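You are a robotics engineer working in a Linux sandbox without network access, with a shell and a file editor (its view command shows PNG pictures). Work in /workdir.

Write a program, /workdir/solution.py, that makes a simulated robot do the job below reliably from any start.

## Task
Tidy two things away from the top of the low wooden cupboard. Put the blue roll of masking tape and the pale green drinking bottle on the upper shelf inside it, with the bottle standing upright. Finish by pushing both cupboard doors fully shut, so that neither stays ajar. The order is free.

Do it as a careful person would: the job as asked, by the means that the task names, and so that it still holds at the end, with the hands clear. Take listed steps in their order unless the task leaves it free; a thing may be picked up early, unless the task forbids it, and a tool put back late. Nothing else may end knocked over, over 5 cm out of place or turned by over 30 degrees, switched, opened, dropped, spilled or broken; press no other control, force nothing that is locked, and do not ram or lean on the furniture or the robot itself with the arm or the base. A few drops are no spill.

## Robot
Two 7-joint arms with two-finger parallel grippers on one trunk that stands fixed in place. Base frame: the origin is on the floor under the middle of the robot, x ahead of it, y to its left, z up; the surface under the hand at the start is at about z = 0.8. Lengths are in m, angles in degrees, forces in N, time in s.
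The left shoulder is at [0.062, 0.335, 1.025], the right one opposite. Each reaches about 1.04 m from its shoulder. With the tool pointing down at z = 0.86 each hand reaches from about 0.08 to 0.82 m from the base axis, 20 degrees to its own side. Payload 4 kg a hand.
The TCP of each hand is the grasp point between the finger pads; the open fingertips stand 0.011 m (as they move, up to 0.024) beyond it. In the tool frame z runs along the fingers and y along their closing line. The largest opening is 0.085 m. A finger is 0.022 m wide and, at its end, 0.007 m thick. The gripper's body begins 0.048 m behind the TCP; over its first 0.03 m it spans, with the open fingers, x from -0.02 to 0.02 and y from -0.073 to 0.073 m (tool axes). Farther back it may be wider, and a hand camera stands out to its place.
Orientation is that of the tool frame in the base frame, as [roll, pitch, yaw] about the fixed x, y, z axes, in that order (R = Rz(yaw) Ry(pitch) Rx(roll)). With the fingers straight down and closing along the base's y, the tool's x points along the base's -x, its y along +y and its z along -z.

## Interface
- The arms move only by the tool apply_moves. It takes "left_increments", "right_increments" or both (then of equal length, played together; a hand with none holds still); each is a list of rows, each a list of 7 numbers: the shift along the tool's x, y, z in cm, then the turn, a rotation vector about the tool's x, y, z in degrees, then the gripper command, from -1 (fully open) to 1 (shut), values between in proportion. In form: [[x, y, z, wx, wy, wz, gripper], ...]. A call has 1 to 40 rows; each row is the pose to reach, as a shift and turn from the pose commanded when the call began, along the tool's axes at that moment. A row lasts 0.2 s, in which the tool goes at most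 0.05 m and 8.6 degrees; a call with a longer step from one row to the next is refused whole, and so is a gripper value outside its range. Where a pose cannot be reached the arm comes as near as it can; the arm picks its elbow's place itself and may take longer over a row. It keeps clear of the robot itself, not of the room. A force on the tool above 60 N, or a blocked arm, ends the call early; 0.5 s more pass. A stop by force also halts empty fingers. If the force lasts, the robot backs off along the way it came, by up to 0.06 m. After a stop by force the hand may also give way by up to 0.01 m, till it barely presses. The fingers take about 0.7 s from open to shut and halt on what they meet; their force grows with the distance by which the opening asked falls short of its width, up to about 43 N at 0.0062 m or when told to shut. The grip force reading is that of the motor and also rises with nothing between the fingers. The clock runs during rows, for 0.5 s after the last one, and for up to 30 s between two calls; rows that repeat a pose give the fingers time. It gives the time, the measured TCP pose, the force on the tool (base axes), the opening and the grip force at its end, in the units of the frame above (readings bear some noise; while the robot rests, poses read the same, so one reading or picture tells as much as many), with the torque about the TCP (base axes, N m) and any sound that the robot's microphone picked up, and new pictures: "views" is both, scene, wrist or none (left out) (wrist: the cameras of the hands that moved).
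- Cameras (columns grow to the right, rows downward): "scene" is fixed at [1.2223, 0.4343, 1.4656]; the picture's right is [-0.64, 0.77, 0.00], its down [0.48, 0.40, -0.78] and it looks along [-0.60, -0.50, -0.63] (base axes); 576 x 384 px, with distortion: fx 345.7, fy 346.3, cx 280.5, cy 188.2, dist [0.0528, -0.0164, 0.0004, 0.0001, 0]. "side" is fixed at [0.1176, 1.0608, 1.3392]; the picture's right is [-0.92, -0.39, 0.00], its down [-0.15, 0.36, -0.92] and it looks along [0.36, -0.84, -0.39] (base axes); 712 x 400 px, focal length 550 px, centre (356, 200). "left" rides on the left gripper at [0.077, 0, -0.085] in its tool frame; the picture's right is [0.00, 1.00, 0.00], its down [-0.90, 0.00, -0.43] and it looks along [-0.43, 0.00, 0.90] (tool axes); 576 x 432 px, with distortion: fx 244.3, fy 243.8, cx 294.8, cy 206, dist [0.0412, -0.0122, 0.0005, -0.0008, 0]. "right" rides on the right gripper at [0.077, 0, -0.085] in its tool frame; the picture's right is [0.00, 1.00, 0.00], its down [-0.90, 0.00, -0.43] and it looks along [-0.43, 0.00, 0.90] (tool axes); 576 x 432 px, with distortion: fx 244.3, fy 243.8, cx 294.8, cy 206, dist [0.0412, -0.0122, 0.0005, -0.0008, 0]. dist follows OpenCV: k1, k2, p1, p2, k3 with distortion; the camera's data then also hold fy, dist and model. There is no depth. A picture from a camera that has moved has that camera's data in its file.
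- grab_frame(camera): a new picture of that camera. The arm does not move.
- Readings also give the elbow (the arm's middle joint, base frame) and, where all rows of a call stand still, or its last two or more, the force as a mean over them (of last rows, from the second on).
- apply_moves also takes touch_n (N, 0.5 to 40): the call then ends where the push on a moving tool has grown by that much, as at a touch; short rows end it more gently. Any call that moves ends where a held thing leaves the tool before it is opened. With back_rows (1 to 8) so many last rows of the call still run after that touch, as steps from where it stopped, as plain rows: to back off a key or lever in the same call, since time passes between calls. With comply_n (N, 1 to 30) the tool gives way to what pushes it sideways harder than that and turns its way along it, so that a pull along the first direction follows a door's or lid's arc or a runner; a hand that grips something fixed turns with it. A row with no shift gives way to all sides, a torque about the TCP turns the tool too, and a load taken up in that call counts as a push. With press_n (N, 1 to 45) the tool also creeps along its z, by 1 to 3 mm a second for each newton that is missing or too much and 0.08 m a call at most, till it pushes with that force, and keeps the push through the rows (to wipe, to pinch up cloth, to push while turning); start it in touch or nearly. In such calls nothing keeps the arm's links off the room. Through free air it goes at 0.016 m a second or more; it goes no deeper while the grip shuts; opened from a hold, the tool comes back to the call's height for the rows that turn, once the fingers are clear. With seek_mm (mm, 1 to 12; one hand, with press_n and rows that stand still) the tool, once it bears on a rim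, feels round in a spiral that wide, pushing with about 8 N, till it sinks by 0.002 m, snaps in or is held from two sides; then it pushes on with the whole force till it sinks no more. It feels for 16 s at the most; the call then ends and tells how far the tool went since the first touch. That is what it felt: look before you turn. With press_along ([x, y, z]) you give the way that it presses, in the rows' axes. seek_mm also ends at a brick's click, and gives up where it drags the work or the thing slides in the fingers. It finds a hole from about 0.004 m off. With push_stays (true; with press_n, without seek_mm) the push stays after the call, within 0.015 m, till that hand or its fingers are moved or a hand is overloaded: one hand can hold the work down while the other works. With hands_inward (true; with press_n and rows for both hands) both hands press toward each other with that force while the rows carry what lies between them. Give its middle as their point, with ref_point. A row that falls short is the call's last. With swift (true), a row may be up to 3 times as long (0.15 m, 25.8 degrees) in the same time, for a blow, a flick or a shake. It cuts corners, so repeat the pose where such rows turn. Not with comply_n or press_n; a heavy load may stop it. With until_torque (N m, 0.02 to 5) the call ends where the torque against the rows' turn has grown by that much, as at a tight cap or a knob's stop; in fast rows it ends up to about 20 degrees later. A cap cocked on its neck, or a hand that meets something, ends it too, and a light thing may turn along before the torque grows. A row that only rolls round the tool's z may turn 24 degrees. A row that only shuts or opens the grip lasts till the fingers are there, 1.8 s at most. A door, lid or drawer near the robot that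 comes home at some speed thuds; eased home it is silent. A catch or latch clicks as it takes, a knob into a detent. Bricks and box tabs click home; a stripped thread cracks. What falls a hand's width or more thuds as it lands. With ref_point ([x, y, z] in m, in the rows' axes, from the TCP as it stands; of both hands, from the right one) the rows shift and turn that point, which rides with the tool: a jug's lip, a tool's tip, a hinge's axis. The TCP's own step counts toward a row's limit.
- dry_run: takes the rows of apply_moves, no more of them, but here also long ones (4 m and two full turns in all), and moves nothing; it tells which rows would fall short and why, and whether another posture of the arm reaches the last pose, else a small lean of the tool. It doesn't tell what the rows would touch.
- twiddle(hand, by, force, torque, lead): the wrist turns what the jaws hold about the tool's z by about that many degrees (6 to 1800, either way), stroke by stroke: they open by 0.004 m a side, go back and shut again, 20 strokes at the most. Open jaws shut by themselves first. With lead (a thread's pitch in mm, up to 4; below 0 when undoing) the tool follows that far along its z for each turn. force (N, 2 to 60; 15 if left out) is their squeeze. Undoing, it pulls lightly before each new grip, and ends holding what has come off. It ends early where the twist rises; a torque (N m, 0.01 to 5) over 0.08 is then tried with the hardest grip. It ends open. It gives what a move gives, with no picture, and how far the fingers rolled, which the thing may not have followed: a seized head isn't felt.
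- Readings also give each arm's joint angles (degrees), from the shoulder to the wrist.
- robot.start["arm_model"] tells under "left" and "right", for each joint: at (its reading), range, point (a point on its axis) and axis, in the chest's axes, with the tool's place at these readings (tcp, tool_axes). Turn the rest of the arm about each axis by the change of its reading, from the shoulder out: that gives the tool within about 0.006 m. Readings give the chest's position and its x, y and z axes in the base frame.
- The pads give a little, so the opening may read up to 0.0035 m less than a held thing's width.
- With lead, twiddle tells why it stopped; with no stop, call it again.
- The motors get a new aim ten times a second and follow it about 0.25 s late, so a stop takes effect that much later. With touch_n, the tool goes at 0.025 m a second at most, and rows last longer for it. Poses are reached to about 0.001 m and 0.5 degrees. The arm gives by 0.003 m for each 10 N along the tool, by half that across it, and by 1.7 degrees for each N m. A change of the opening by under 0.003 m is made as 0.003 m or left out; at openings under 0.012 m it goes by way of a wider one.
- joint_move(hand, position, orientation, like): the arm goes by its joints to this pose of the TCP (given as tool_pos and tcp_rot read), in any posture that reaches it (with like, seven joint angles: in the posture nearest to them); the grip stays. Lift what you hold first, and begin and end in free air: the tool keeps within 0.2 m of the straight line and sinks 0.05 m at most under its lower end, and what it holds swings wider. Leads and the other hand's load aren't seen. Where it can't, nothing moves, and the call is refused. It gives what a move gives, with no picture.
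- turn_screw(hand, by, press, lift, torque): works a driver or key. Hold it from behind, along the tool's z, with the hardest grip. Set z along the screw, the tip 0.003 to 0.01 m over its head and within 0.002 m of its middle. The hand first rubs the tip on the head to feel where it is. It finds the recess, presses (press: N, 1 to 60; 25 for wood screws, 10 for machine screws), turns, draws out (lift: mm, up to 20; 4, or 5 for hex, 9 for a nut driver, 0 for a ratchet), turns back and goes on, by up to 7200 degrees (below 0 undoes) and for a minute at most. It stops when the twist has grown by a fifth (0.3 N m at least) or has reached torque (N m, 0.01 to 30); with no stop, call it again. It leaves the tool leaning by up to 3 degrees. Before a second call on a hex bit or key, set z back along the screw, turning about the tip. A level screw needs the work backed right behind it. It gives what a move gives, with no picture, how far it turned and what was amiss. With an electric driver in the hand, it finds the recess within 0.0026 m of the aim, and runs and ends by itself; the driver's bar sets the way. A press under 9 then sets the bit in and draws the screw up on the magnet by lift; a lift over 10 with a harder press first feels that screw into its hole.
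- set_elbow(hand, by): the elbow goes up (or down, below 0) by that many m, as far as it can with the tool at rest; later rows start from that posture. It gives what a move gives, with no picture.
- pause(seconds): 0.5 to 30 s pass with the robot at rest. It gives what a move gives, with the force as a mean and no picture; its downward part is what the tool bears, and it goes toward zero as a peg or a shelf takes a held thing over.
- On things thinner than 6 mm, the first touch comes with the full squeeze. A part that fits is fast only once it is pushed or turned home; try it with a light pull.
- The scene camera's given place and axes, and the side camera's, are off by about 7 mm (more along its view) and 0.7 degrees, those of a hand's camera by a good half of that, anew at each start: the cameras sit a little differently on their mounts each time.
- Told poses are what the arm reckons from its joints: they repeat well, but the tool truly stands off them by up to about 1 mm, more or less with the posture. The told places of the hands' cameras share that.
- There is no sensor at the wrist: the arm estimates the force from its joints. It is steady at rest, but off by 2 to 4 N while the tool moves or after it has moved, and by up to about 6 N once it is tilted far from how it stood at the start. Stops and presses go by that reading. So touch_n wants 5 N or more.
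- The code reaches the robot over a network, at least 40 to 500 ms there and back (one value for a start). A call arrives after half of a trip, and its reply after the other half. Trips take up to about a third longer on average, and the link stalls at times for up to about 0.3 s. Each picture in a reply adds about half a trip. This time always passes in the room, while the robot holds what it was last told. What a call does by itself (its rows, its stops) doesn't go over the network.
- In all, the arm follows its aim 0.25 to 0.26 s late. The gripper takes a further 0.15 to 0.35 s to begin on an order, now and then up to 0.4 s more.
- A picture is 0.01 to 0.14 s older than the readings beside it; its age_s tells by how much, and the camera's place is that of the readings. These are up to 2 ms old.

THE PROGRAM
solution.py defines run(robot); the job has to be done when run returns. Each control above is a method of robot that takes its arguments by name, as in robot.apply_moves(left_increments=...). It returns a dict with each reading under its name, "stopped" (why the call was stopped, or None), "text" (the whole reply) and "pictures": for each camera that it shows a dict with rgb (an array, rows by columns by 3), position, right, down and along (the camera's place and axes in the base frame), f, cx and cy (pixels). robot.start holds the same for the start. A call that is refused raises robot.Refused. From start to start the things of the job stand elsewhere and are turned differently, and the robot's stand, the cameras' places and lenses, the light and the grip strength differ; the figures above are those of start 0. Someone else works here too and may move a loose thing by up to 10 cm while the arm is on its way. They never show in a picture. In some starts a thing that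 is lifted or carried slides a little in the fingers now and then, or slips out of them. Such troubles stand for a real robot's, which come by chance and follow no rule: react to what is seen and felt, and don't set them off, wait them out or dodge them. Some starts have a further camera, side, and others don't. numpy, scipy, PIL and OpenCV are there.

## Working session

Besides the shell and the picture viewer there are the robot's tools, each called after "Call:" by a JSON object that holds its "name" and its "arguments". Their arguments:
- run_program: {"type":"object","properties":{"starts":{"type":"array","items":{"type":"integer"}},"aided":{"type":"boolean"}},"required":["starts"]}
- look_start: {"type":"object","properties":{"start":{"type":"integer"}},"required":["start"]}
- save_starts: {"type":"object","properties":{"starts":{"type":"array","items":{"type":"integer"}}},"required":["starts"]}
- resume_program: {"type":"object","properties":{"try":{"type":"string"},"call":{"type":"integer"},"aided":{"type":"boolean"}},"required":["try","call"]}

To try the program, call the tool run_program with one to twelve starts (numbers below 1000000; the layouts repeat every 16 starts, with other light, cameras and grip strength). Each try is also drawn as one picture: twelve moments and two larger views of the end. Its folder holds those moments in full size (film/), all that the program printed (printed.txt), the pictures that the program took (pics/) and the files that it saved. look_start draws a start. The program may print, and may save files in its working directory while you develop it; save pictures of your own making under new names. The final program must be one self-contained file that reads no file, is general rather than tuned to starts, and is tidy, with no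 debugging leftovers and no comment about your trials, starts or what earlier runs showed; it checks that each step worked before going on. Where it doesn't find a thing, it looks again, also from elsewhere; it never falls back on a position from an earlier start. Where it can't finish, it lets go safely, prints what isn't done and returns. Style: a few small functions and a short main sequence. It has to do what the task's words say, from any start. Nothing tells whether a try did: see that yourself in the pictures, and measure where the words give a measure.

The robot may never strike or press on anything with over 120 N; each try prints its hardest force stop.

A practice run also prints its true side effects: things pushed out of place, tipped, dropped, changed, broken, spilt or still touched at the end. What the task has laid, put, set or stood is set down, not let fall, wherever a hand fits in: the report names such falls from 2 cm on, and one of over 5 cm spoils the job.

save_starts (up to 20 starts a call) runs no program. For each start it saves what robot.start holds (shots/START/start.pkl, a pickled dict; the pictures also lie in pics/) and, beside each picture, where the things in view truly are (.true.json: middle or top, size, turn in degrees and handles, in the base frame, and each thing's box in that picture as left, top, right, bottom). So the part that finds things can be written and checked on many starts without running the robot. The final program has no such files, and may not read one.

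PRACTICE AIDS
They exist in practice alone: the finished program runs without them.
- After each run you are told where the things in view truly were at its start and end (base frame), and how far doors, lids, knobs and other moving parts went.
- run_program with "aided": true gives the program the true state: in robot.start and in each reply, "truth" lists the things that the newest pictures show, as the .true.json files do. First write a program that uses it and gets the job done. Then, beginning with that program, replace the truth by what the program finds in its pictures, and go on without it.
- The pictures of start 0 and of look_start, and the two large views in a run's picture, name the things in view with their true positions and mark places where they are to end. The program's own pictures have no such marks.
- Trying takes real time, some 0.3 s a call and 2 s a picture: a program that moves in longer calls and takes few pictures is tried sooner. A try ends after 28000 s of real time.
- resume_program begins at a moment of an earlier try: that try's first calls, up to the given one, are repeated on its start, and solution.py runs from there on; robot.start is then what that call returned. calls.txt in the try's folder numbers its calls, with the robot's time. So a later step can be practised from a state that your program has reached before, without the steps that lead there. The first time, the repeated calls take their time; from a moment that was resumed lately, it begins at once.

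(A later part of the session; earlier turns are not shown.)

Call:
{"name": "run_program", "arguments": {"starts": [300,301,302,303,304,305,306,307,308,309,310,311], "aided": false}}

```text
start 300: the program ran to its end; ended at 377 s after 107 calls; force stops 0; side effects: none; picture: runs/027_start300/film.png
truly, at the start (base frame, m): masking tape middle [0.584, -0.072, 0.812], turned 38.0 degrees; top store cupboard shelf top [0.845, 0.145, 0.449], turned -135.0 degrees; green drinking bottle middle [0.649, 0.058, 0.899], turned 115.0 degrees; left store cupboard door middle [0.778, 0.624, 0.441], turned to 60.0 degrees (shut 0.0, open 108.0); right store cupboard door middle [0.367, 0.211, 0.441], turned to 60.0 degrees (shut 0.0, open 108.0)
truly, at the end (base frame, m): masking tape middle [0.794, 0.236, 0.461], turned 102.0 degrees; top store cupboard shelf top [0.845, 0.145, 0.449], turned -135.0 degrees; green drinking bottle middle [0.81, 0.094, 0.548], turned 143.0 degrees; left store cupboard door middle [0.839, 0.433, 0.441], turned to -0.0 degrees (shut 0.0, open 108.0); right store cupboard door middle [0.557, 0.151, 0.441], turned to -0.0 degrees (shut 0.0, open 108.0)
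truly, parts that move: left store cupboard door turns from 0 (shut) to 108 (open) degrees: 60 at the start, -0 to 60 on the way, -0 at the end; right store cupboard door turns from 0 (shut) to 108 (open) degrees: 60 at the start, 0 to 60 on the way, -0 at the end
Done.

start 301: the program ran to its end; ended at 357 s after 106 calls; force stops 0; side effects: none; picture: runs/027_start301/film.png
truly, at the start (base frame, m): masking tape middle [0.618, -0.485, 0.812], turned 155.0 degrees; top store cupboard shelf top [0.65, -0.445, 0.449], turned 180.0 degrees; green drinking bottle middle [0.539, -0.282, 0.899], turned 94.0 degrees; left store cupboard door middle [0.941, -0.06, 0.441], turned to 60.0 degrees (shut 0.0, open 108.0); right store cupboard door middle [0.359, -0.06, 0.441], turned to 60.0 degrees (shut 0.0, open 108.0); bottle cap middle [0.539, -0.282, 0.99], turned 94.0 degrees
truly, at the end (base frame, m): masking tape middle [0.688, -0.336, 0.461], turned 113.0 degrees; top store cupboard shelf top [0.65, -0.445, 0.449], turned 180.0 degrees; green drinking bottle middle [0.597, -0.447, 0.548], turned 54.0 degrees; left store cupboard door middle [0.849, -0.237, 0.441], turned to -0.0 degrees (shut 0.0, open 108.0); right store cupboard door middle [0.451, -0.237, 0.441], turned to -0.0 degrees (shut 0.0, open 108.0)
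truly, parts that move: left store cupboard door turns from 0 (shut) to 108 (open) degrees: 60 at the start, -0 to 60 on the way, -0 at the end; right store cupboard door turns from 0 (shut) to 108 (open) degrees: 60 at the start, 0 to 60 on the way, -0 at the end
Done.

start 302: the program ran to its end; ended at 353 s after 104 calls; force stops 0; side effects: none; picture: runs/027_start302/film.png
truly, at the start (base frame, m): masking tape middle [0.397, -0.567, 0.812], turned 25.0 degrees; top store cupboard shelf top [0.7, -0.445, 0.449], turned 180.0 degrees; green drinking bottle middle [0.345, -0.392, 0.899], turned 125.0 degrees; left store cupboard door middle [0.991, -0.06, 0.441], turned to 60.0 degrees (shut 0.0, open 108.0); right store cupboard door middle [0.409, -0.06, 0.441], turned to 60.0 degrees (shut 0.0, open 108.0); bottle cap middle [0.345, -0.392, 0.99], turned 125.0 degrees
truly, at the end (base frame, m): masking tape middle [0.716, -0.346, 0.461], turned 69.0 degrees; top store cupboard shelf top [0.7, -0.445, 0.449], turned 180.0 degrees; green drinking bottle middle [0.639, -0.467, 0.548], turned 125.0 degrees; left store cupboard door middle [0.899, -0.237, 0.441], turned to -0.0 degrees (shut 0.0, open 108.0); right store cupboard door middle [0.501, -0.237, 0.441], turned to -0.0 degrees (shut 0.0, open 108.0)
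truly, parts that move: left store cupboard door turns from 0 (shut) to 108 (open) degrees: 60 at the start, -0 to 60 on the way, -0 at the end; right store cupboard door turns from 0 (shut) to 108 (open) degrees: 60 at the start, 0 to 60 on the way, -0 at the end
Done.

start 303: the program ran to its end; ended at 371 s after 113 calls; force stops 0; side effects: none; picture: runs/027_start303/film.png
truly, at the start (base frame, m): masking tape middle [0.358, -0.48, 0.812], turned 160.0 degrees; top store cupboard shelf top [0.65, -0.445, 0.449], turned 180.0 degrees; green drinking bottle middle [0.447, -0.309, 0.899], turned 65.0 degrees; left store cupboard door middle [0.941, -0.06, 0.441], turned to 60.0 degrees (shut 0.0, open 108.0); right store cupboard door middle [0.359, -0.06, 0.441], turned to 60.0 degrees (shut 0.0, open 108.0); bottle cap middle [0.447, -0.309, 0.99], turned 65.0 degrees
truly, at the end (base frame, m): masking tape middle [0.618, -0.338, 0.461], turned -173.0 degrees; top store cupboard shelf top [0.65, -0.445, 0.449], turned 180.0 degrees; green drinking bottle middle [0.645, -0.455, 0.548], turned 45.0 degrees; left store cupboard door middle [0.849, -0.237, 0.441], turned to -0.0 degrees (shut 0.0, open 108.0); right store cupboard door middle [0.451, -0.237, 0.441], turned to -0.0 degrees (shut 0.0, open 108.0)
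truly, parts that move: left store cupboard door turns from 0 (shut) to 108 (open) degrees: 60 at the start, -0 to 60 on the way, -0 at the end; right store cupboard door turns from 0 (shut) to 108 (open) degrees: 60 at the start, 0 to 60 on the way, -0 at the end
Done.

start 304: the program ran to its end; ended at 420 s after 125 calls; force stops 0; side effects: none; picture: runs/027_start304/film.png
truly, at the start (base frame, m): masking tape middle [0.409, -0.524, 0.812], turned 128.0 degrees; top store cupboard shelf top [0.65, -0.445, 0.449], turned 180.0 degrees; green drinking bottle middle [0.454, -0.302, 0.899], turned 149.0 degrees; left store cupboard door middle [0.941, -0.06, 0.441], turned to 60.0 degrees (shut 0.0, open 108.0); right store cupboard door middle [0.359, -0.06, 0.441], turned to 60.0 degrees (shut 0.0, open 108.0); bottle cap middle [0.454, -0.302, 0.99], turned 149.0 degrees; dustpan middle [0.8, -0.42, 0.832], turned 0.0 degrees
truly, at the end (base frame, m): masking tape middle [0.683, -0.341, 0.461], turned 158.0 degrees; top store cupboard shelf top [0.65, -0.445, 0.449], turned 180.0 degrees; green drinking bottle middle [0.585, -0.448, 0.548], turned 122.0 degrees; left store cupboard door middle [0.849, -0.237, 0.441], turned to -0.0 degrees (shut 0.0, open 108.0); right store cupboard door middle [0.451, -0.237, 0.441], turned to -0.0 degrees (shut 0.0, open 108.0)
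truly, parts that move: left store cupboard door turns from 0 (shut) to 108 (open) degrees: 60 at the start, -0 to 60 on the way, -0 at the end; right store cupboard door turns from 0 (shut) to 108 (open) degrees: 60 at the start, 0 to 60 on the way, -0 at the end
Trying to shelve the bottle: stopped in row 7 (right hand): the held thing left the tool; the commanded pose is now the measured one
Done.

start 305: the program ran to its end; ended at 372 s after 103 calls; force stops 0; side effects: none; picture: runs/027_start305/film.png
truly, at the start (base frame, m): masking tape middle [0.684, 0.08, 0.812], turned 11.0 degrees; top store cupboard shelf top [0.88, 0.11, 0.449], turned -135.0 degrees; green drinking bottle middle [0.877, 0.271, 0.899], turned 43.0 degrees; left store cupboard door middle [0.814, 0.588, 0.441], turned to 60.0 degrees (shut 0.0, open 108.0); right store cupboard door middle [0.402, 0.176, 0.441], turned to 60.0 degrees (shut 0.0, open 108.0)
truly, at the end (base frame, m): masking tape middle [0.833, 0.218, 0.461], turned -14.0 degrees; top store cupboard shelf top [0.88, 0.11, 0.449], turned -135.0 degrees; green drinking bottle middle [0.852, 0.085, 0.548], turned 47.0 degrees; left store cupboard door middle [0.874, 0.398, 0.441], turned to -0.0 degrees (shut 0.0, open 108.0); right store cupboard door middle [0.592, 0.116, 0.441], turned to -0.0 degrees (shut 0.0, open 108.0)
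truly, parts that move: left store cupboard door turns from 0 (shut) to 108 (open) degrees: 60 at the start, -0 to 60 on the way, -0 at the end; right store cupboard door turns from 0 (shut) to 108 (open) degrees: 60 at the start, 0 to 60 on the way, -0 at the end
Done.

start 306: the program ran to its end; ended at 346 s after 102 calls; force stops 0; side effects: none; picture: runs/027_start306/film.png
truly, at the start (base frame, m): masking tape middle [0.427, -0.429, 0.812], turned -154.0 degrees; top store cupboard shelf top [0.7, -0.495, 0.449], turned 180.0 degrees; green drinking bottle middle [0.601, -0.479, 0.899], turned 15.0 degrees; left store cupboard door middle [0.991, -0.11, 0.441], turned to 60.0 degrees (shut 0.0, open 108.0); right store cupboard door middle [0.409, -0.11, 0.441], turned to 60.0 degrees (shut 0.0, open 108.0); bottle cap middle [0.601, -0.479, 0.99], turned 15.0 degrees
truly, at the end (base frame, m): masking tape middle [0.737, -0.386, 0.461], turned -114.0 degrees; top store cupboard shelf top [0.7, -0.495, 0.449], turned 180.0 degrees; green drinking bottle middle [0.656, -0.499, 0.548], turned 10.0 degrees; left store cupboard door middle [0.899, -0.287, 0.441], turned to -0.0 degrees (shut 0.0, open 108.0); right store cupboard door middle [0.501, -0.287, 0.441], turned to -0.0 degrees (shut 0.0, open 108.0)
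truly, parts that move: left store cupboard door turns from 0 (shut) to 108 (open) degrees: 60 at the start, -0 to 60 on the way, -0 at the end; right store cupboard door turns from 0 (shut) to 108 (open) degrees: 60 at the start, 0 to 60 on the way, -0 at the end
Done.

start 307: the program ran to its end; ended at 448 s after 131 calls; force stops 0; side effects: none; picture: runs/027_start307/film.png
truly, at the start (base frame, m): masking tape middle [0.706, -0.096, 0.812], turned 50.0 degrees; top store cupboard shelf top [0.845, 0.216, 0.449], turned -135.0 degrees; green drinking bottle middle [0.606, 0.149, 0.899], turned 87.0 degrees; left store cupboard door middle [0.778, 0.694, 0.441], turned to 60.0 degrees (shut 0.0, open 108.0); right store cupboard door middle [0.367, 0.282, 0.441], turned to 60.0 degrees (shut 0.0, open 108.0); bottle cap middle [0.606, 0.149, 0.99], turned 87.0 degrees
truly, at the end (base frame, m): masking tape middle [0.738, 0.267, 0.461], turned 76.0 degrees; top store cupboard shelf top [0.845, 0.216, 0.449], turned -135.0 degrees; green drinking bottle middle [0.858, 0.214, 0.548], turned 121.0 degrees; left store cupboard door middle [0.838, 0.504, 0.441], turned to -0.0 degrees (shut 0.0, open 108.0); right store cupboard door middle [0.557, 0.222, 0.441], turned to -0.0 degrees (shut 0.0, open 108.0)
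truly, parts that move: left store cupboard door turns from 0 (shut) to 108 (open) degrees: 60 at the start, -0 to 60 on the way, -0 at the end; right store cupboard door turns from 0 (shut) to 108 (open) degrees: 60 at the start, 0 to 60 on the way, -0 at the end
Trying to shelve the tape: stopped in row 20 (left hand): the held thing left the tool; the commanded pose is now the measured one
Done.

start 308: the program ran to its end; ended at 372 s after 108 calls; force stops 0; side effects: none; picture: runs/027_start308/film.png
truly, at the start (base frame, m): masking tape middle [0.617, -0.011, 0.812], turned 53.0 degrees; top store cupboard shelf top [0.845, 0.145, 0.449], turned -135.0 degrees; green drinking bottle middle [0.933, 0.088, 0.899], turned 39.0 degrees; left store cupboard door middle [0.779, 0.623, 0.441], turned to 60.0 degrees (shut 0.0, open 108.0); right store cupboard door middle [0.367, 0.211, 0.441], turned to 60.0 degrees (shut 0.0, open 108.0)
truly, at the end (base frame, m): masking tape middle [0.799, 0.245, 0.461], turned -16.0 degrees; top store cupboard shelf top [0.845, 0.145, 0.449], turned -135.0 degrees; green drinking bottle middle [0.818, 0.106, 0.548], turned 54.0 degrees; left store cupboard door middle [0.839, 0.433, 0.441], turned to -0.0 degrees (shut 0.0, open 108.0); right store cupboard door middle [0.557, 0.151, 0.441], turned to -0.0 degrees (shut 0.0, open 108.0)
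truly, parts that move: left store cupboard door turns from 0 (shut) to 108 (open) degrees: 60 at the start, -0 to 60 on the way, -0 at the end; right store cupboard door turns from 0 (shut) to 108 (open) degrees: 60 at the start, 0 to 60 on the way, -0 at the end
Done.

start 309: the program ran to its end; ended at 425 s after 127 calls; force stops 0; side effects: none; picture: runs/027_start309/film.png
truly, at the start (base frame, m): masking tape middle [0.494, -0.579, 0.812], turned -59.0 degrees; top store cupboard shelf top [0.65, -0.445, 0.449], turned 180.0 degrees; green drinking bottle middle [0.496, -0.403, 0.899], turned 78.0 degrees; left store cupboard door middle [0.941, -0.06, 0.441], turned to 60.0 degrees (shut 0.0, open 108.0); right store cupboard door middle [0.359, -0.06, 0.441], turned to 60.0 degrees (shut 0.0, open 108.0); bottle cap middle [0.496, -0.403, 0.99], turned 78.0 degrees
truly, at the end (base frame, m): masking tape middle [0.69, -0.345, 0.461], turned -56.0 degrees; top store cupboard shelf top [0.65, -0.445, 0.449], turned 180.0 degrees; green drinking bottle middle [0.602, -0.448, 0.548], turned 68.0 degrees; left store cupboard door middle [0.849, -0.237, 0.441], turned to -0.0 degrees (shut 0.0, open 108.0); right store cupboard door middle [0.451, -0.237, 0.441], turned to -0.0 degrees (shut 0.0, open 108.0)
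truly, parts that move: left store cupboard door turns from 0 (shut) to 108 (open) degrees: 60 at the start, -0 to 60 on the way, -0 at the end; right store cupboard door turns from 0 (shut) to 108 (open) degrees: 60 at the start, 0 to 60 on the way, -0 at the end
Trying to shelve the bottle: stopped in row 7 (right hand): the held thing left the tool; the commanded pose is now the measured one
Done.

start 310: the program ran to its end; ended at 379 s after 118 calls; force stops 0; side effects: none; picture: runs/027_start310/film.png
truly, at the start (base frame, m): masking tape middle [0.364, -0.475, 0.812], turned -25.0 degrees; top store cupboard shelf top [0.65, -0.445, 0.449], turned 180.0 degrees; green drinking bottle middle [0.516, -0.436, 0.899], turned -140.0 degrees; left store cupboard door middle [0.941, -0.06, 0.441], turned to 60.0 degrees (shut 0.0, open 108.0); right store cupboard door middle [0.359, -0.06, 0.441], turned to 60.0 degrees (shut 0.0, open 108.0); bottle cap middle [0.516, -0.436, 0.99], turned -140.0 degrees
truly, at the end (base frame, m): masking tape middle [0.688, -0.339, 0.461], turned 27.0 degrees; top store cupboard shelf top [0.65, -0.445, 0.449], turned 180.0 degrees; green drinking bottle middle [0.613, -0.453, 0.548], turned -157.0 degrees; left store cupboard door middle [0.849, -0.237, 0.441], turned to -0.0 degrees (shut 0.0, open 108.0); right store cupboard door middle [0.451, -0.237, 0.441], turned to -0.0 degrees (shut 0.0, open 108.0)
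truly, parts that move: left store cupboard door turns from 0 (shut) to 108 (open) degrees: 60 at the start, -0 to 60 on the way, -0 at the end; right store cupboard door turns from 0 (shut) to 108 (open) degrees: 60 at the start, 0 to 60 on the way, -0 at the end
Done.

start 311: the program ran to its end; ended at 376 s after 110 calls; force stops 0; side effects: none; picture: runs/027_start311/film.png
truly, at the start (base frame, m): masking tape middle [0.746, -0.156, 0.812], turned 38.0 degrees; top store cupboard shelf top [0.845, 0.145, 0.449], turned -135.0 degrees; green drinking bottle middle [0.491, 0.025, 0.899], turned 23.0 degrees; left store cupboard door middle [0.778, 0.624, 0.441], turned to 60.0 degrees (shut 0.0, open 108.0); right store cupboard door middle [0.367, 0.211, 0.441], turned to 60.0 degrees (shut 0.0, open 108.0); bottle cap middle [0.491, 0.025, 0.99], turned 23.0 degrees
truly, at the end (base frame, m): masking tape middle [0.79, 0.247, 0.461], turned 37.0 degrees; top store cupboard shelf top [0.845, 0.145, 0.449], turned -135.0 degrees; green drinking bottle middle [0.811, 0.108, 0.548], turned 73.0 degrees; left store cupboard door middle [0.839, 0.433, 0.441], turned to -0.0 degrees (shut 0.0, open 108.0); right store cupboard door middle [0.557, 0.151, 0.441], turned to -0.0 degrees (shut 0.0, open 108.0)
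truly, parts that move: left store cupboard door turns from 0 (shut) to 108 (open) degrees: 60 at the start, -0 to 60 on the way, -0 at the end; right store cupboard door turns from 0 (shut) to 108 (open) degrees: 60 at the start, 0 to 60 on the way, -0 at the end
Done.
```

View /workdir/runs/027_start307/film.png

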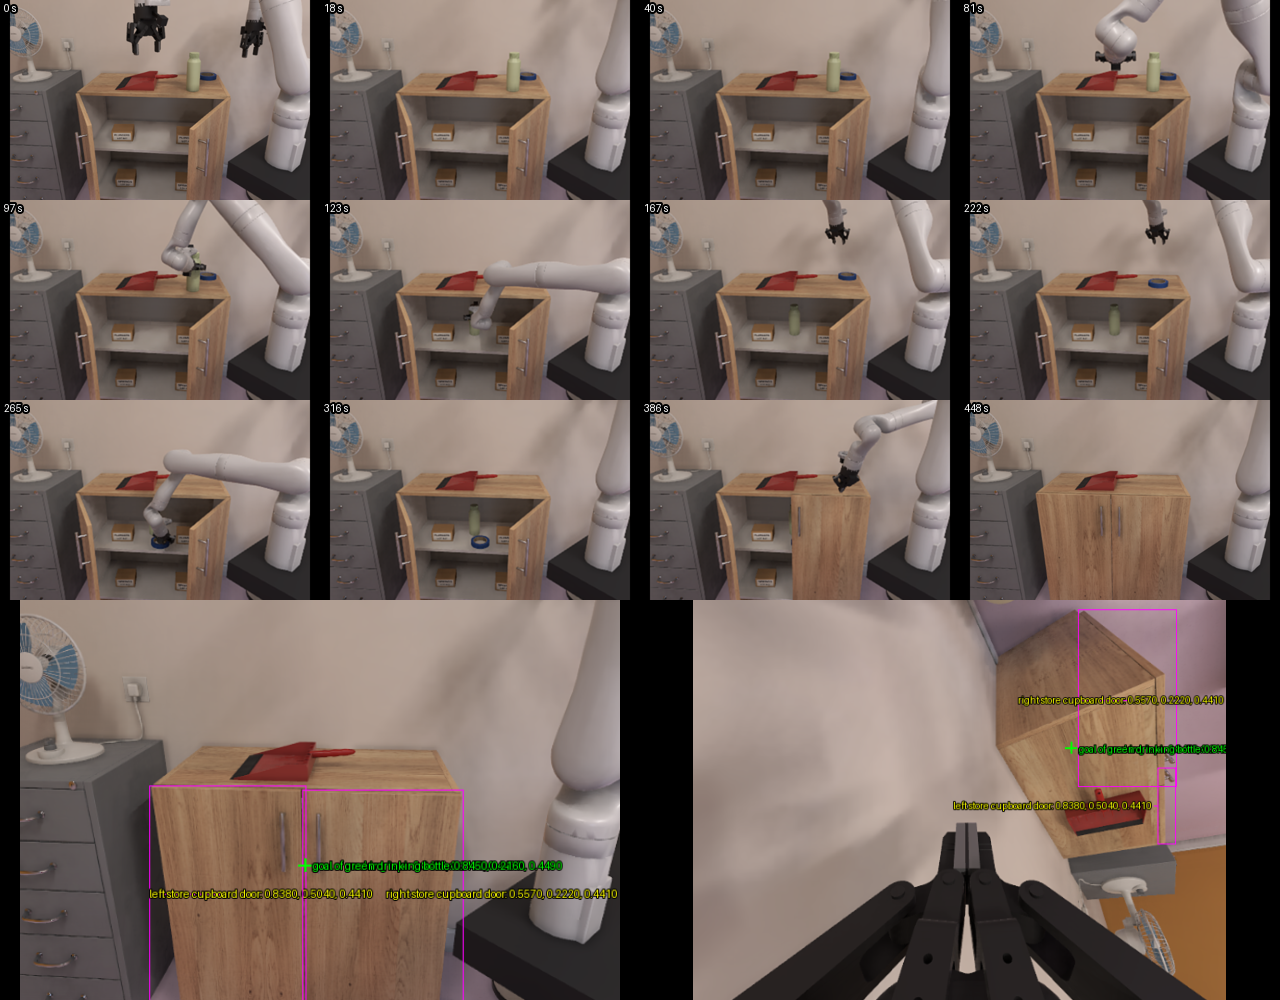

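```bash
cd /workdir && for s in 304 307 309; do echo == $s; ls runs/027_start$s; grep -n -i "left the tool\|thud\|fell\|drop" runs/027_start$s/*.txt | cut -c1-260; done; sed -n 1,5p runs/027_start307/calls.txt | cut -c1-200
```

```text
== 304
calls.txt
film
film.png
pics
printed.txt
solution.py
runs/027_start304/printed.txt:1:Trying to shelve the bottle: stopped in row 7 (right hand): the held thing left the tool; the commanded pose is now the measured one
== 307
calls.txt
film
film.png
pics
printed.txt
solution.py
runs/027_start307/printed.txt:1:Trying to shelve the tape: stopped in row 20 (left hand): the held thing left the tool; the commanded pose is now the measured one
== 309
calls.txt
film
film.png
pics
printed.txt
solution.py
runs/027_start309/printed.txt:1:Trying to shelve the bottle: stopped in row 7 (right hand): the held thing left the tool; the commanded pose is now the measured one
1 6.1 s apply_moves
2 9.7 s joint_move
3 11.3 s joint_move
4 12.9 s joint_move
5 14.8 s apply_moves
```

View /workdir/runs/027_start304/film.png

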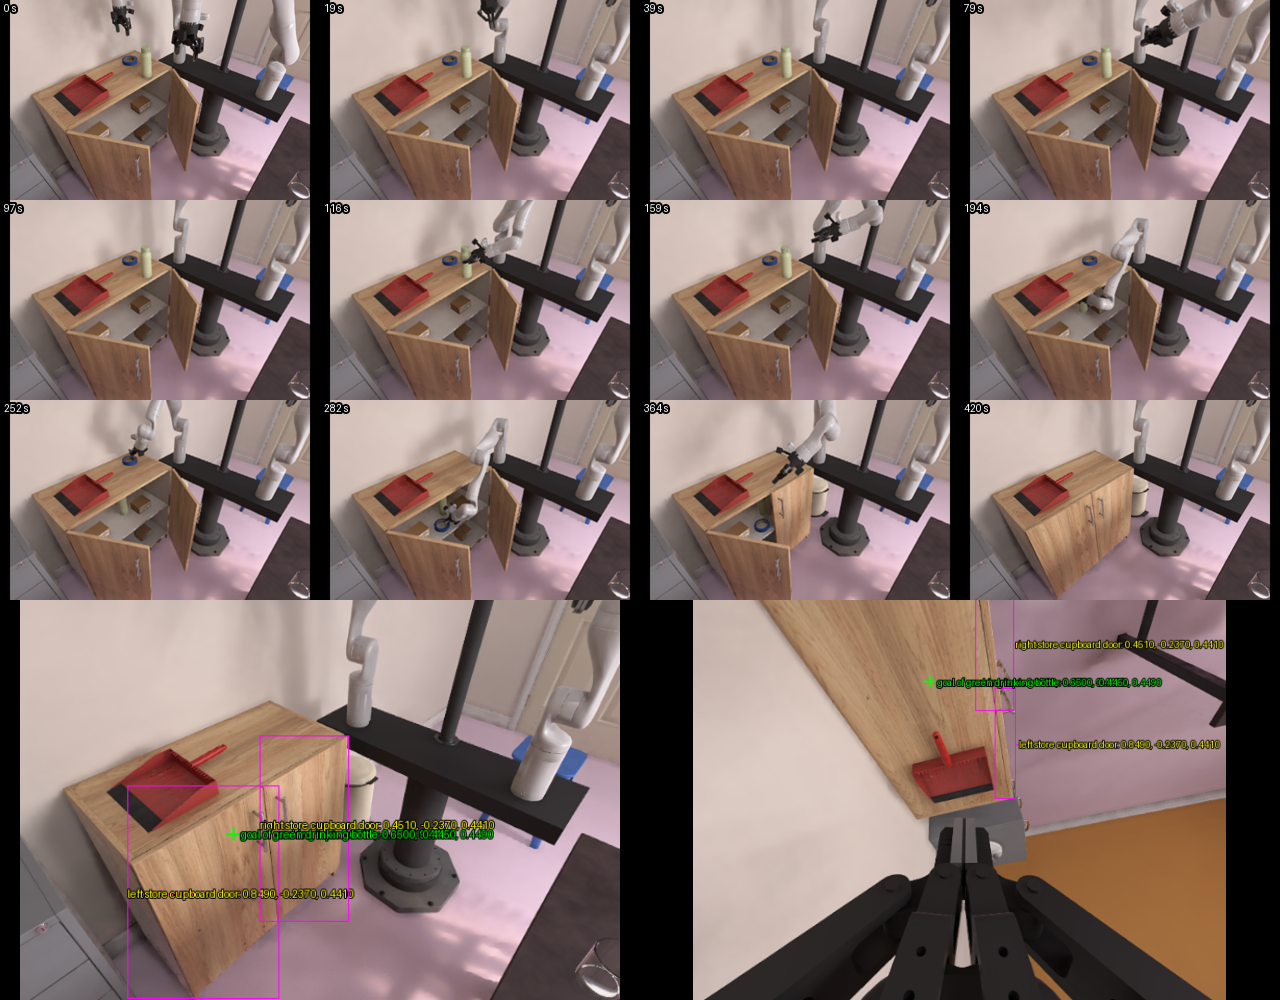

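```bash
cd /workdir && cmp solution.py runs/027_start311/solution.py && echo same; ls runs/027_start304/pics | head -60
```

```text
same
000_left.json
000_left.png
000_right.json
000_right.png
000_scene.json
000_scene.png
000_side.json
000_side.png
015_left.json
015_left.png
016_right.json
016_right.png
017_scene.json
017_scene.png
024_left.json
024_left.png
043_right.json
043_right.png
046_right.json
046_right.png
048_right.json
048_right.png
051_right.json
051_right.png
060_right.json
060_right.png
067_right.json
067_right.png
070_right.json
070_right.png
072_right.json
072_right.png
074_right.json
074_right.png
080_right.json
080_right.png
086_right.json
086_right.png
096_right.json
096_right.png
098_right.json
098_right.png
101_right.json
101_right.png
103_right.json
103_right.png
110_right.json
110_right.png
116_right.json
116_right.png
124_right.json
124_right.png
144_left.json
144_left.png
```

Call:
{"name": "run_program", "arguments": {"starts": [312,313,314,315,4216,5321,6426,7531,8636,9741,10846,11951], "aided": false}}

```text
start 312: the program ran to its end; ended at 381 s after 107 calls; force stops 0; side effects: none; picture: runs/028_start312/film.png
truly, at the start (base frame, m): masking tape middle [0.809, -0.079, 0.812], turned 163.0 degrees; top store cupboard shelf top [0.88, 0.11, 0.449], turned -135.0 degrees; green drinking bottle middle [0.562, -0.09, 0.899], turned -68.0 degrees; left store cupboard door middle [0.814, 0.588, 0.441], turned to 60.0 degrees (shut 0.0, open 108.0); right store cupboard door middle [0.402, 0.176, 0.441], turned to 60.0 degrees (shut 0.0, open 108.0); bottle cap middle [0.562, -0.09, 0.99], turned -68.0 degrees
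truly, at the end (base frame, m): masking tape middle [0.845, 0.22, 0.461], turned -158.0 degrees; top store cupboard shelf top [0.88, 0.11, 0.449], turned -135.0 degrees; green drinking bottle middle [0.86, 0.081, 0.548], turned -14.0 degrees; left store cupboard door middle [0.874, 0.398, 0.441], turned to -0.0 degrees (shut 0.0, open 108.0); right store cupboard door middle [0.592, 0.116, 0.441], turned to -0.0 degrees (shut 0.0, open 108.0)
truly, parts that move: left store cupboard door turns from 0 (shut) to 108 (open) degrees: 60 at the start, -0 to 60 on the way, -0 at the end; right store cupboard door turns from 0 (shut) to 108 (open) degrees: 60 at the start, 0 to 60 on the way, -0 at the end
Done.

start 313: the program ran to its end; ended at 380 s after 107 calls; force stops 0; side effects: none; picture: runs/028_start313/film.png
truly, at the start (base frame, m): masking tape middle [0.692, -0.061, 0.812], turned -83.0 degrees; top store cupboard shelf top [0.845, 0.216, 0.449], turned -135.0 degrees; green drinking bottle middle [0.626, 0.218, 0.899], turned -48.0 degrees; left store cupboard door middle [0.778, 0.694, 0.441], turned to 60.0 degrees (shut 0.0, open 108.0); right store cupboard door middle [0.367, 0.282, 0.441], turned to 60.0 degrees (shut 0.0, open 108.0); bottle cap middle [0.626, 0.218, 0.99], turned -48.0 degrees
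truly, at the end (base frame, m): masking tape middle [0.777, 0.294, 0.461], turned -68.0 degrees; top store cupboard shelf top [0.845, 0.216, 0.449], turned -135.0 degrees; green drinking bottle middle [0.819, 0.152, 0.548], turned -25.0 degrees; left store cupboard door middle [0.838, 0.504, 0.441], turned to -0.0 degrees (shut 0.0, open 108.0); right store cupboard door middle [0.557, 0.222, 0.441], turned to -0.0 degrees (shut 0.0, open 108.0)
truly, parts that move: left store cupboard door turns from 0 (shut) to 108 (open) degrees: 60 at the start, -0 to 60 on the way, -0 at the end; right store cupboard door turns from 0 (shut) to 108 (open) degrees: 60 at the start, 0 to 60 on the way, -0 at the end
Done.

start 314: the program ran to its end; ended at 399 s after 107 calls; force stops 0; side effects: none; picture: runs/028_start314/film.png
truly, at the start (base frame, m): masking tape middle [0.779, -0.068, 0.812], turned -24.0 degrees; top store cupboard shelf top [0.845, 0.145, 0.449], turned -135.0 degrees; green drinking bottle middle [0.624, 0.161, 0.899], turned 121.0 degrees; left store cupboard door middle [0.778, 0.624, 0.441], turned to 60.0 degrees (shut 0.0, open 108.0); right store cupboard door middle [0.367, 0.211, 0.441], turned to 60.0 degrees (shut 0.0, open 108.0); bottle cap middle [0.624, 0.161, 0.99], turned 121.0 degrees
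truly, at the end (base frame, m): masking tape middle [0.785, 0.229, 0.461], turned -42.0 degrees; top store cupboard shelf top [0.845, 0.145, 0.449], turned -135.0 degrees; green drinking bottle middle [0.823, 0.084, 0.548], turned 145.0 degrees; left store cupboard door middle [0.839, 0.433, 0.441], turned to -0.0 degrees (shut 0.0, open 108.0); right store cupboard door middle [0.557, 0.151, 0.441], turned to -0.0 degrees (shut 0.0, open 108.0)
truly, parts that move: left store cupboard door turns from 0 (shut) to 108 (open) degrees: 60 at the start, -0 to 60 on the way, -0 at the end; right store cupboard door turns from 0 (shut) to 108 (open) degrees: 60 at the start, 0 to 60 on the way, -0 at the end
Done.

start 315: the program ran to its end; ended at 373 s after 103 calls; force stops 0; side effects: none; picture: runs/028_start315/film.png
truly, at the start (base frame, m): masking tape middle [0.879, 0.026, 0.812], turned -38.0 degrees; top store cupboard shelf top [0.88, 0.18, 0.449], turned -135.0 degrees; green drinking bottle middle [0.66, 0.191, 0.899], turned 46.0 degrees; left store cupboard door middle [0.814, 0.659, 0.441], turned to 60.0 degrees (shut 0.0, open 108.0); right store cupboard door middle [0.402, 0.247, 0.441], turned to 60.0 degrees (shut 0.0, open 108.0); bottle cap middle [0.66, 0.191, 0.99], turned 46.0 degrees
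truly, at the end (base frame, m): masking tape middle [0.836, 0.281, 0.461], turned -24.0 degrees; top store cupboard shelf top [0.88, 0.18, 0.449], turned -135.0 degrees; green drinking bottle middle [0.849, 0.139, 0.548], turned 70.0 degrees; left store cupboard door middle [0.874, 0.468, 0.441], turned to -0.0 degrees (shut 0.0, open 108.0); right store cupboard door middle [0.592, 0.187, 0.441], turned to -0.0 degrees (shut 0.0, open 108.0)
truly, parts that move: left store cupboard door turns from 0 (shut) to 108 (open) degrees: 60 at the start, -0 to 60 on the way, -0 at the end; right store cupboard door turns from 0 (shut) to 108 (open) degrees: 60 at the start, 0 to 60 on the way, -0 at the end
Done.

start 4216: the program ran to its end; ended at 377 s after 108 calls; force stops 0; side effects: none; picture: runs/028_start4216/film.png
truly, at the start (base frame, m): masking tape middle [0.809, -0.079, 0.812], turned 163.0 degrees; top store cupboard shelf top [0.88, 0.11, 0.449], turned -135.0 degrees; green drinking bottle middle [0.562, -0.09, 0.899], turned -68.0 degrees; left store cupboard door middle [0.814, 0.588, 0.441], turned to 60.0 degrees (shut 0.0, open 108.0); right store cupboard door middle [0.402, 0.176, 0.441], turned to 60.0 degrees (shut 0.0, open 108.0); bottle cap middle [0.562, -0.09, 0.99], turned -68.0 degrees
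truly, at the end (base frame, m): masking tape middle [0.842, 0.219, 0.461], turned 171.0 degrees; top store cupboard shelf top [0.88, 0.11, 0.449], turned -135.0 degrees; green drinking bottle middle [0.86, 0.078, 0.548], turned -14.0 degrees; left store cupboard door middle [0.874, 0.398, 0.441], turned to -0.0 degrees (shut 0.0, open 108.0); right store cupboard door middle [0.592, 0.116, 0.441], turned to -0.0 degrees (shut 0.0, open 108.0)
truly, parts that move: left store cupboard door turns from 0 (shut) to 108 (open) degrees: 60 at the start, -0 to 60 on the way, -0 at the end; right store cupboard door turns from 0 (shut) to 108 (open) degrees: 60 at the start, 0 to 60 on the way, -0 at the end
Done.

start 5321: the program ran to its end; ended at 361 s after 104 calls; force stops 0; side effects: none; picture: runs/028_start5321/film.png
truly, at the start (base frame, m): masking tape middle [0.692, -0.061, 0.812], turned -83.0 degrees; top store cupboard shelf top [0.845, 0.216, 0.449], turned -135.0 degrees; green drinking bottle middle [0.626, 0.218, 0.899], turned -48.0 degrees; left store cupboard door middle [0.778, 0.694, 0.441], turned to 60.0 degrees (shut 0.0, open 108.0); right store cupboard door middle [0.367, 0.282, 0.441], turned to 60.0 degrees (shut 0.0, open 108.0); bottle cap middle [0.626, 0.218, 0.99], turned -48.0 degrees
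truly, at the end (base frame, m): masking tape middle [0.79, 0.307, 0.461], turned -67.0 degrees; top store cupboard shelf top [0.845, 0.216, 0.449], turned -135.0 degrees; green drinking bottle middle [0.819, 0.162, 0.548], turned -25.0 degrees; left store cupboard door middle [0.838, 0.504, 0.441], turned to -0.0 degrees (shut 0.0, open 108.0); right store cupboard door middle [0.557, 0.222, 0.441], turned to -0.0 degrees (shut 0.0, open 108.0)
truly, parts that move: left store cupboard door turns from 0 (shut) to 108 (open) degrees: 60 at the start, -0 to 60 on the way, -0 at the end; right store cupboard door turns from 0 (shut) to 108 (open) degrees: 60 at the start, 0 to 60 on the way, -0 at the end
Done.

start 6426: the program ran to its end; ended at 418 s after 121 calls; force stops 0; side effects: none; picture: runs/028_start6426/film.png
truly, at the start (base frame, m): masking tape middle [0.779, -0.068, 0.812], turned -24.0 degrees; top store cupboard shelf top [0.845, 0.145, 0.449], turned -135.0 degrees; green drinking bottle middle [0.624, 0.161, 0.899], turned 121.0 degrees; left store cupboard door middle [0.778, 0.624, 0.441], turned to 60.0 degrees (shut 0.0, open 108.0); right store cupboard door middle [0.367, 0.211, 0.441], turned to 60.0 degrees (shut 0.0, open 108.0); bottle cap middle [0.624, 0.161, 0.99], turned 121.0 degrees
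truly, at the end (base frame, m): masking tape middle [0.798, 0.242, 0.461], turned -31.0 degrees; top store cupboard shelf top [0.845, 0.145, 0.449], turned -135.0 degrees; green drinking bottle middle [0.815, 0.103, 0.548], turned 148.0 degrees; left store cupboard door middle [0.839, 0.433, 0.441], turned to -0.0 degrees (shut 0.0, open 108.0); right store cupboard door middle [0.557, 0.151, 0.441], turned to -0.0 degrees (shut 0.0, open 108.0)
truly, parts that move: left store cupboard door turns from 0 (shut) to 108 (open) degrees: 60 at the start, -0 to 60 on the way, -0 at the end; right store cupboard door turns from 0 (shut) to 108 (open) degrees: 60 at the start, 0 to 60 on the way, -0 at the end
Trying to shelve the tape: the tape is no longer where it was
Done.

start 7531: the program ran to its end; ended at 383 s after 103 calls; force stops 0; side effects: none; picture: runs/028_start7531/film.png
truly, at the start (base frame, m): masking tape middle [0.879, 0.027, 0.812], turned -38.0 degrees; top store cupboard shelf top [0.88, 0.181, 0.449], turned -135.0 degrees; green drinking bottle middle [0.66, 0.191, 0.899], turned 46.0 degrees; left store cupboard door middle [0.814, 0.659, 0.441], turned to 60.0 degrees (shut 0.0, open 108.0); right store cupboard door middle [0.402, 0.247, 0.441], turned to 60.0 degrees (shut 0.0, open 108.0)
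truly, at the end (base frame, m): masking tape middle [0.768, 0.214, 0.461], turned -37.0 degrees; top store cupboard shelf top [0.88, 0.181, 0.449], turned -135.0 degrees; green drinking bottle middle [0.871, 0.16, 0.548], turned 82.0 degrees; left store cupboard door middle [0.874, 0.469, 0.441], turned to -0.0 degrees (shut 0.0, open 108.0); right store cupboard door middle [0.592, 0.187, 0.441], turned to -0.0 degrees (shut 0.0, open 108.0)
truly, parts that move: left store cupboard door turns from 0 (shut) to 108 (open) degrees: 60 at the start, -0 to 60 on the way, -0 at the end; right store cupboard door turns from 0 (shut) to 108 (open) degrees: 60 at the start, 0 to 60 on the way, -0 at the end
Done.

start 8636: the program ran to its end; ended at 400 s after 113 calls; force stops 0; side effects: none; picture: runs/028_start8636/film.png
truly, at the start (base frame, m): masking tape middle [0.584, -0.072, 0.812], turned 38.0 degrees; top store cupboard shelf top [0.845, 0.145, 0.449], turned -135.0 degrees; green drinking bottle middle [0.649, 0.058, 0.899], turned 115.0 degrees; left store cupboard door middle [0.778, 0.624, 0.441], turned to 60.0 degrees (shut 0.0, open 108.0); right store cupboard door middle [0.367, 0.211, 0.441], turned to 60.0 degrees (shut 0.0, open 108.0); bottle cap middle [0.649, 0.058, 0.99], turned 115.0 degrees
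truly, at the end (base frame, m): masking tape middle [0.805, 0.248, 0.461], turned 66.0 degrees; top store cupboard shelf top [0.845, 0.145, 0.449], turned -135.0 degrees; green drinking bottle middle [0.835, 0.121, 0.548], turned 145.0 degrees; left store cupboard door middle [0.839, 0.433, 0.441], turned to -0.0 degrees (shut 0.0, open 108.0); right store cupboard door middle [0.557, 0.151, 0.441], turned to -0.0 degrees (shut 0.0, open 108.0)
truly, parts that move: left store cupboard door turns from 0 (shut) to 108 (open) degrees: 60 at the start, -0 to 60 on the way, -0 at the end; right store cupboard door turns from 0 (shut) to 108 (open) degrees: 60 at the start, 0 to 60 on the way, -0 at the end
Done.

start 9741: the program ran to its end; ended at 334 s after 101 calls; force stops 0; side effects: none; picture: runs/028_start9741/film.png
truly, at the start (base frame, m): masking tape middle [0.618, -0.485, 0.812], turned 155.0 degrees; top store cupboard shelf top [0.65, -0.445, 0.449], turned 180.0 degrees; green drinking bottle middle [0.539, -0.282, 0.899], turned 94.0 degrees; left store cupboard door middle [0.941, -0.06, 0.441], turned to 60.0 degrees (shut 0.0, open 108.0); right store cupboard door middle [0.359, -0.06, 0.441], turned to 60.0 degrees (shut 0.0, open 108.0); bottle cap middle [0.539, -0.282, 0.99], turned 94.0 degrees
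truly, at the end (base frame, m): masking tape middle [0.684, -0.333, 0.461], turned 142.0 degrees; top store cupboard shelf top [0.65, -0.445, 0.449], turned 180.0 degrees; green drinking bottle middle [0.599, -0.453, 0.548], turned 66.0 degrees; left store cupboard door middle [0.849, -0.237, 0.441], turned to -0.0 degrees (shut 0.0, open 108.0); right store cupboard door middle [0.451, -0.237, 0.441], turned to -0.0 degrees (shut 0.0, open 108.0)
truly, parts that move: left store cupboard door turns from 0 (shut) to 108 (open) degrees: 60 at the start, -0 to 60 on the way, -0 at the end; right store cupboard door turns from 0 (shut) to 108 (open) degrees: 60 at the start, 0 to 60 on the way, -0 at the end
Done.

start 10846: the program ran to its end; ended at 362 s after 107 calls; force stops 0; side effects: none; picture: runs/028_start10846/film.png
truly, at the start (base frame, m): masking tape middle [0.397, -0.567, 0.812], turned 25.0 degrees; top store cupboard shelf top [0.7, -0.445, 0.449], turned 180.0 degrees; green drinking bottle middle [0.345, -0.392, 0.899], turned 125.0 degrees; left store cupboard door middle [0.991, -0.06, 0.441], turned to 60.0 degrees (shut 0.0, open 108.0); right store cupboard door middle [0.409, -0.06, 0.441], turned to 60.0 degrees (shut 0.0, open 108.0); bottle cap middle [0.345, -0.392, 0.99], turned 125.0 degrees
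truly, at the end (base frame, m): masking tape middle [0.753, -0.341, 0.461], turned 76.0 degrees; top store cupboard shelf top [0.7, -0.445, 0.449], turned 180.0 degrees; green drinking bottle middle [0.68, -0.45, 0.548], turned 129.0 degrees; left store cupboard door middle [0.899, -0.237, 0.441], turned to -0.0 degrees (shut 0.0, open 108.0); right store cupboard door middle [0.501, -0.237, 0.441], turned to -0.0 degrees (shut 0.0, open 108.0)
truly, parts that move: left store cupboard door turns from 0 (shut) to 108 (open) degrees: 60 at the start, -0 to 60 on the way, -0 at the end; right store cupboard door turns from 0 (shut) to 108 (open) degrees: 60 at the start, 0 to 60 on the way, -0 at the end
Done.

start 11951: the program ran to its end; ended at 461 s after 149 calls; force stops 0; side effects: none; picture: runs/028_start11951/film.png
truly, at the start (base frame, m): masking tape middle [0.358, -0.48, 0.812], turned 160.0 degrees; top store cupboard shelf top [0.65, -0.445, 0.449], turned 180.0 degrees; green drinking bottle middle [0.447, -0.309, 0.899], turned 65.0 degrees; left store cupboard door middle [0.941, -0.06, 0.441], turned to 60.0 degrees (shut 0.0, open 108.0); right store cupboard door middle [0.359, -0.06, 0.441], turned to 60.0 degrees (shut 0.0, open 108.0); bottle cap middle [0.447, -0.309, 0.99], turned 65.0 degrees
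truly, at the end (base frame, m): masking tape middle [0.691, -0.339, 0.461], turned -158.0 degrees; top store cupboard shelf top [0.65, -0.445, 0.449], turned 180.0 degrees; green drinking bottle middle [0.606, -0.451, 0.548], turned 45.0 degrees; left store cupboard door middle [0.849, -0.237, 0.441], turned to -0.0 degrees (shut 0.0, open 108.0); right store cupboard door middle [0.451, -0.237, 0.441], turned to -0.0 degrees (shut 0.0, open 108.0)
truly, parts that move: left store cupboard door turns from 0 (shut) to 108 (open) degrees: 60 at the start, -0 to 60 on the way, -0 at the end; right store cupboard door turns from 0 (shut) to 108 (open) degrees: 60 at the start, 0 to 60 on the way, -0 at the end
Trying to shelve the tape: stopped in row 7 (right hand): the held thing left the tool; the commanded pose is now the measured one
Done.
```

View /workdir/runs/028_start11951/film.png

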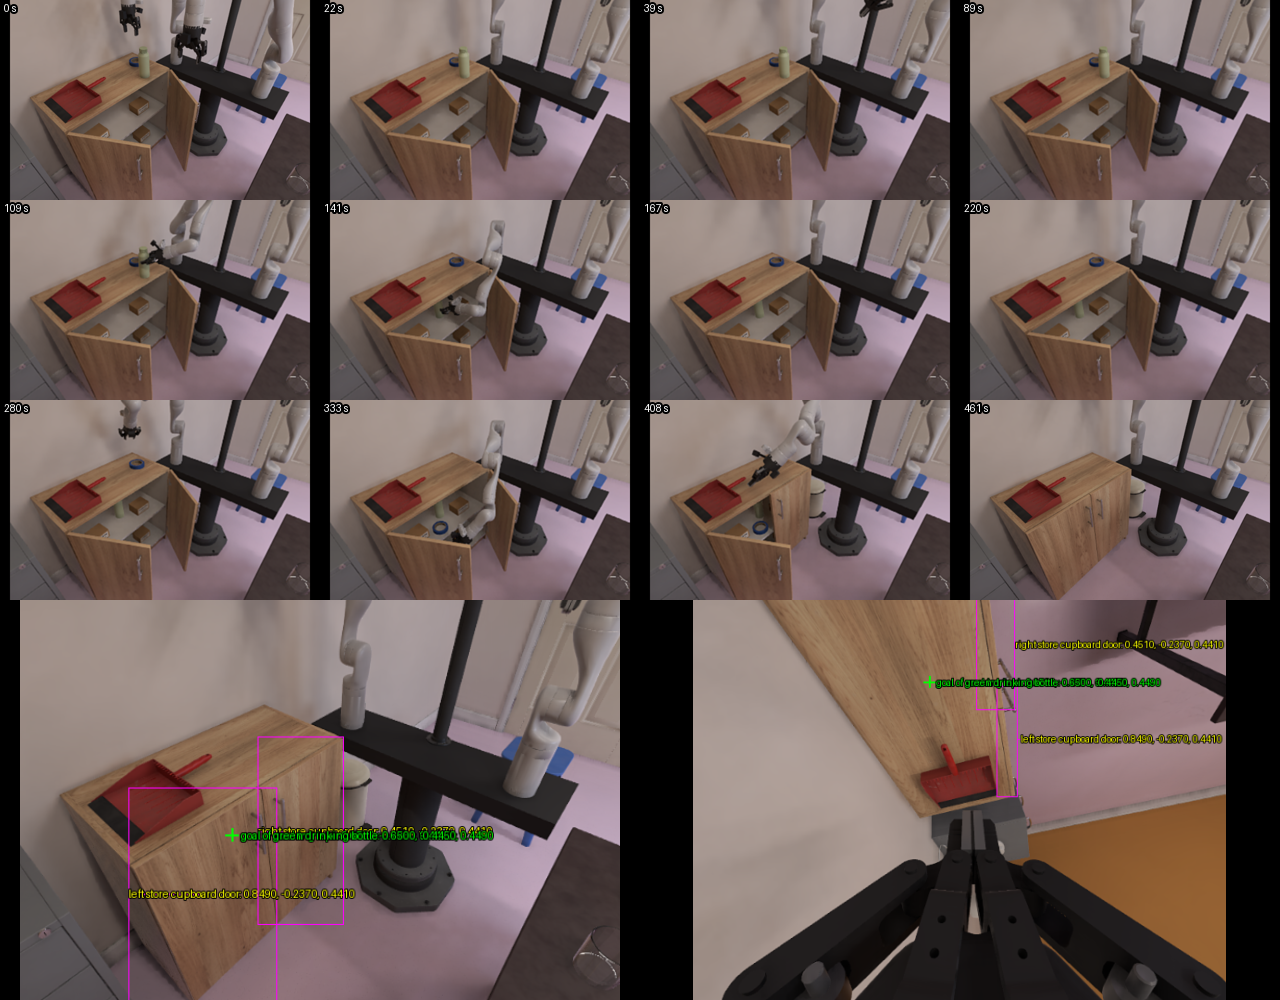

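```bash
cd /workdir && cmp solution.py runs/028_start11951/solution.py && echo same; cat runs/027_start*/printed.txt runs/028_start*/printed.txt | sort | uniq -c
```

```text
same
     24 Done.
      2 Trying to shelve the bottle: stopped in row 7 (right hand): the held thing left the tool; the commanded pose is now the measured one
      1 Trying to shelve the tape: stopped in row 20 (left hand): the held thing left the tool; the commanded pose is now the measured one
      1 Trying to shelve the tape: stopped in row 7 (right hand): the held thing left the tool; the commanded pose is now the measured one
      1 Trying to shelve the tape: the tape is no longer where it was
```

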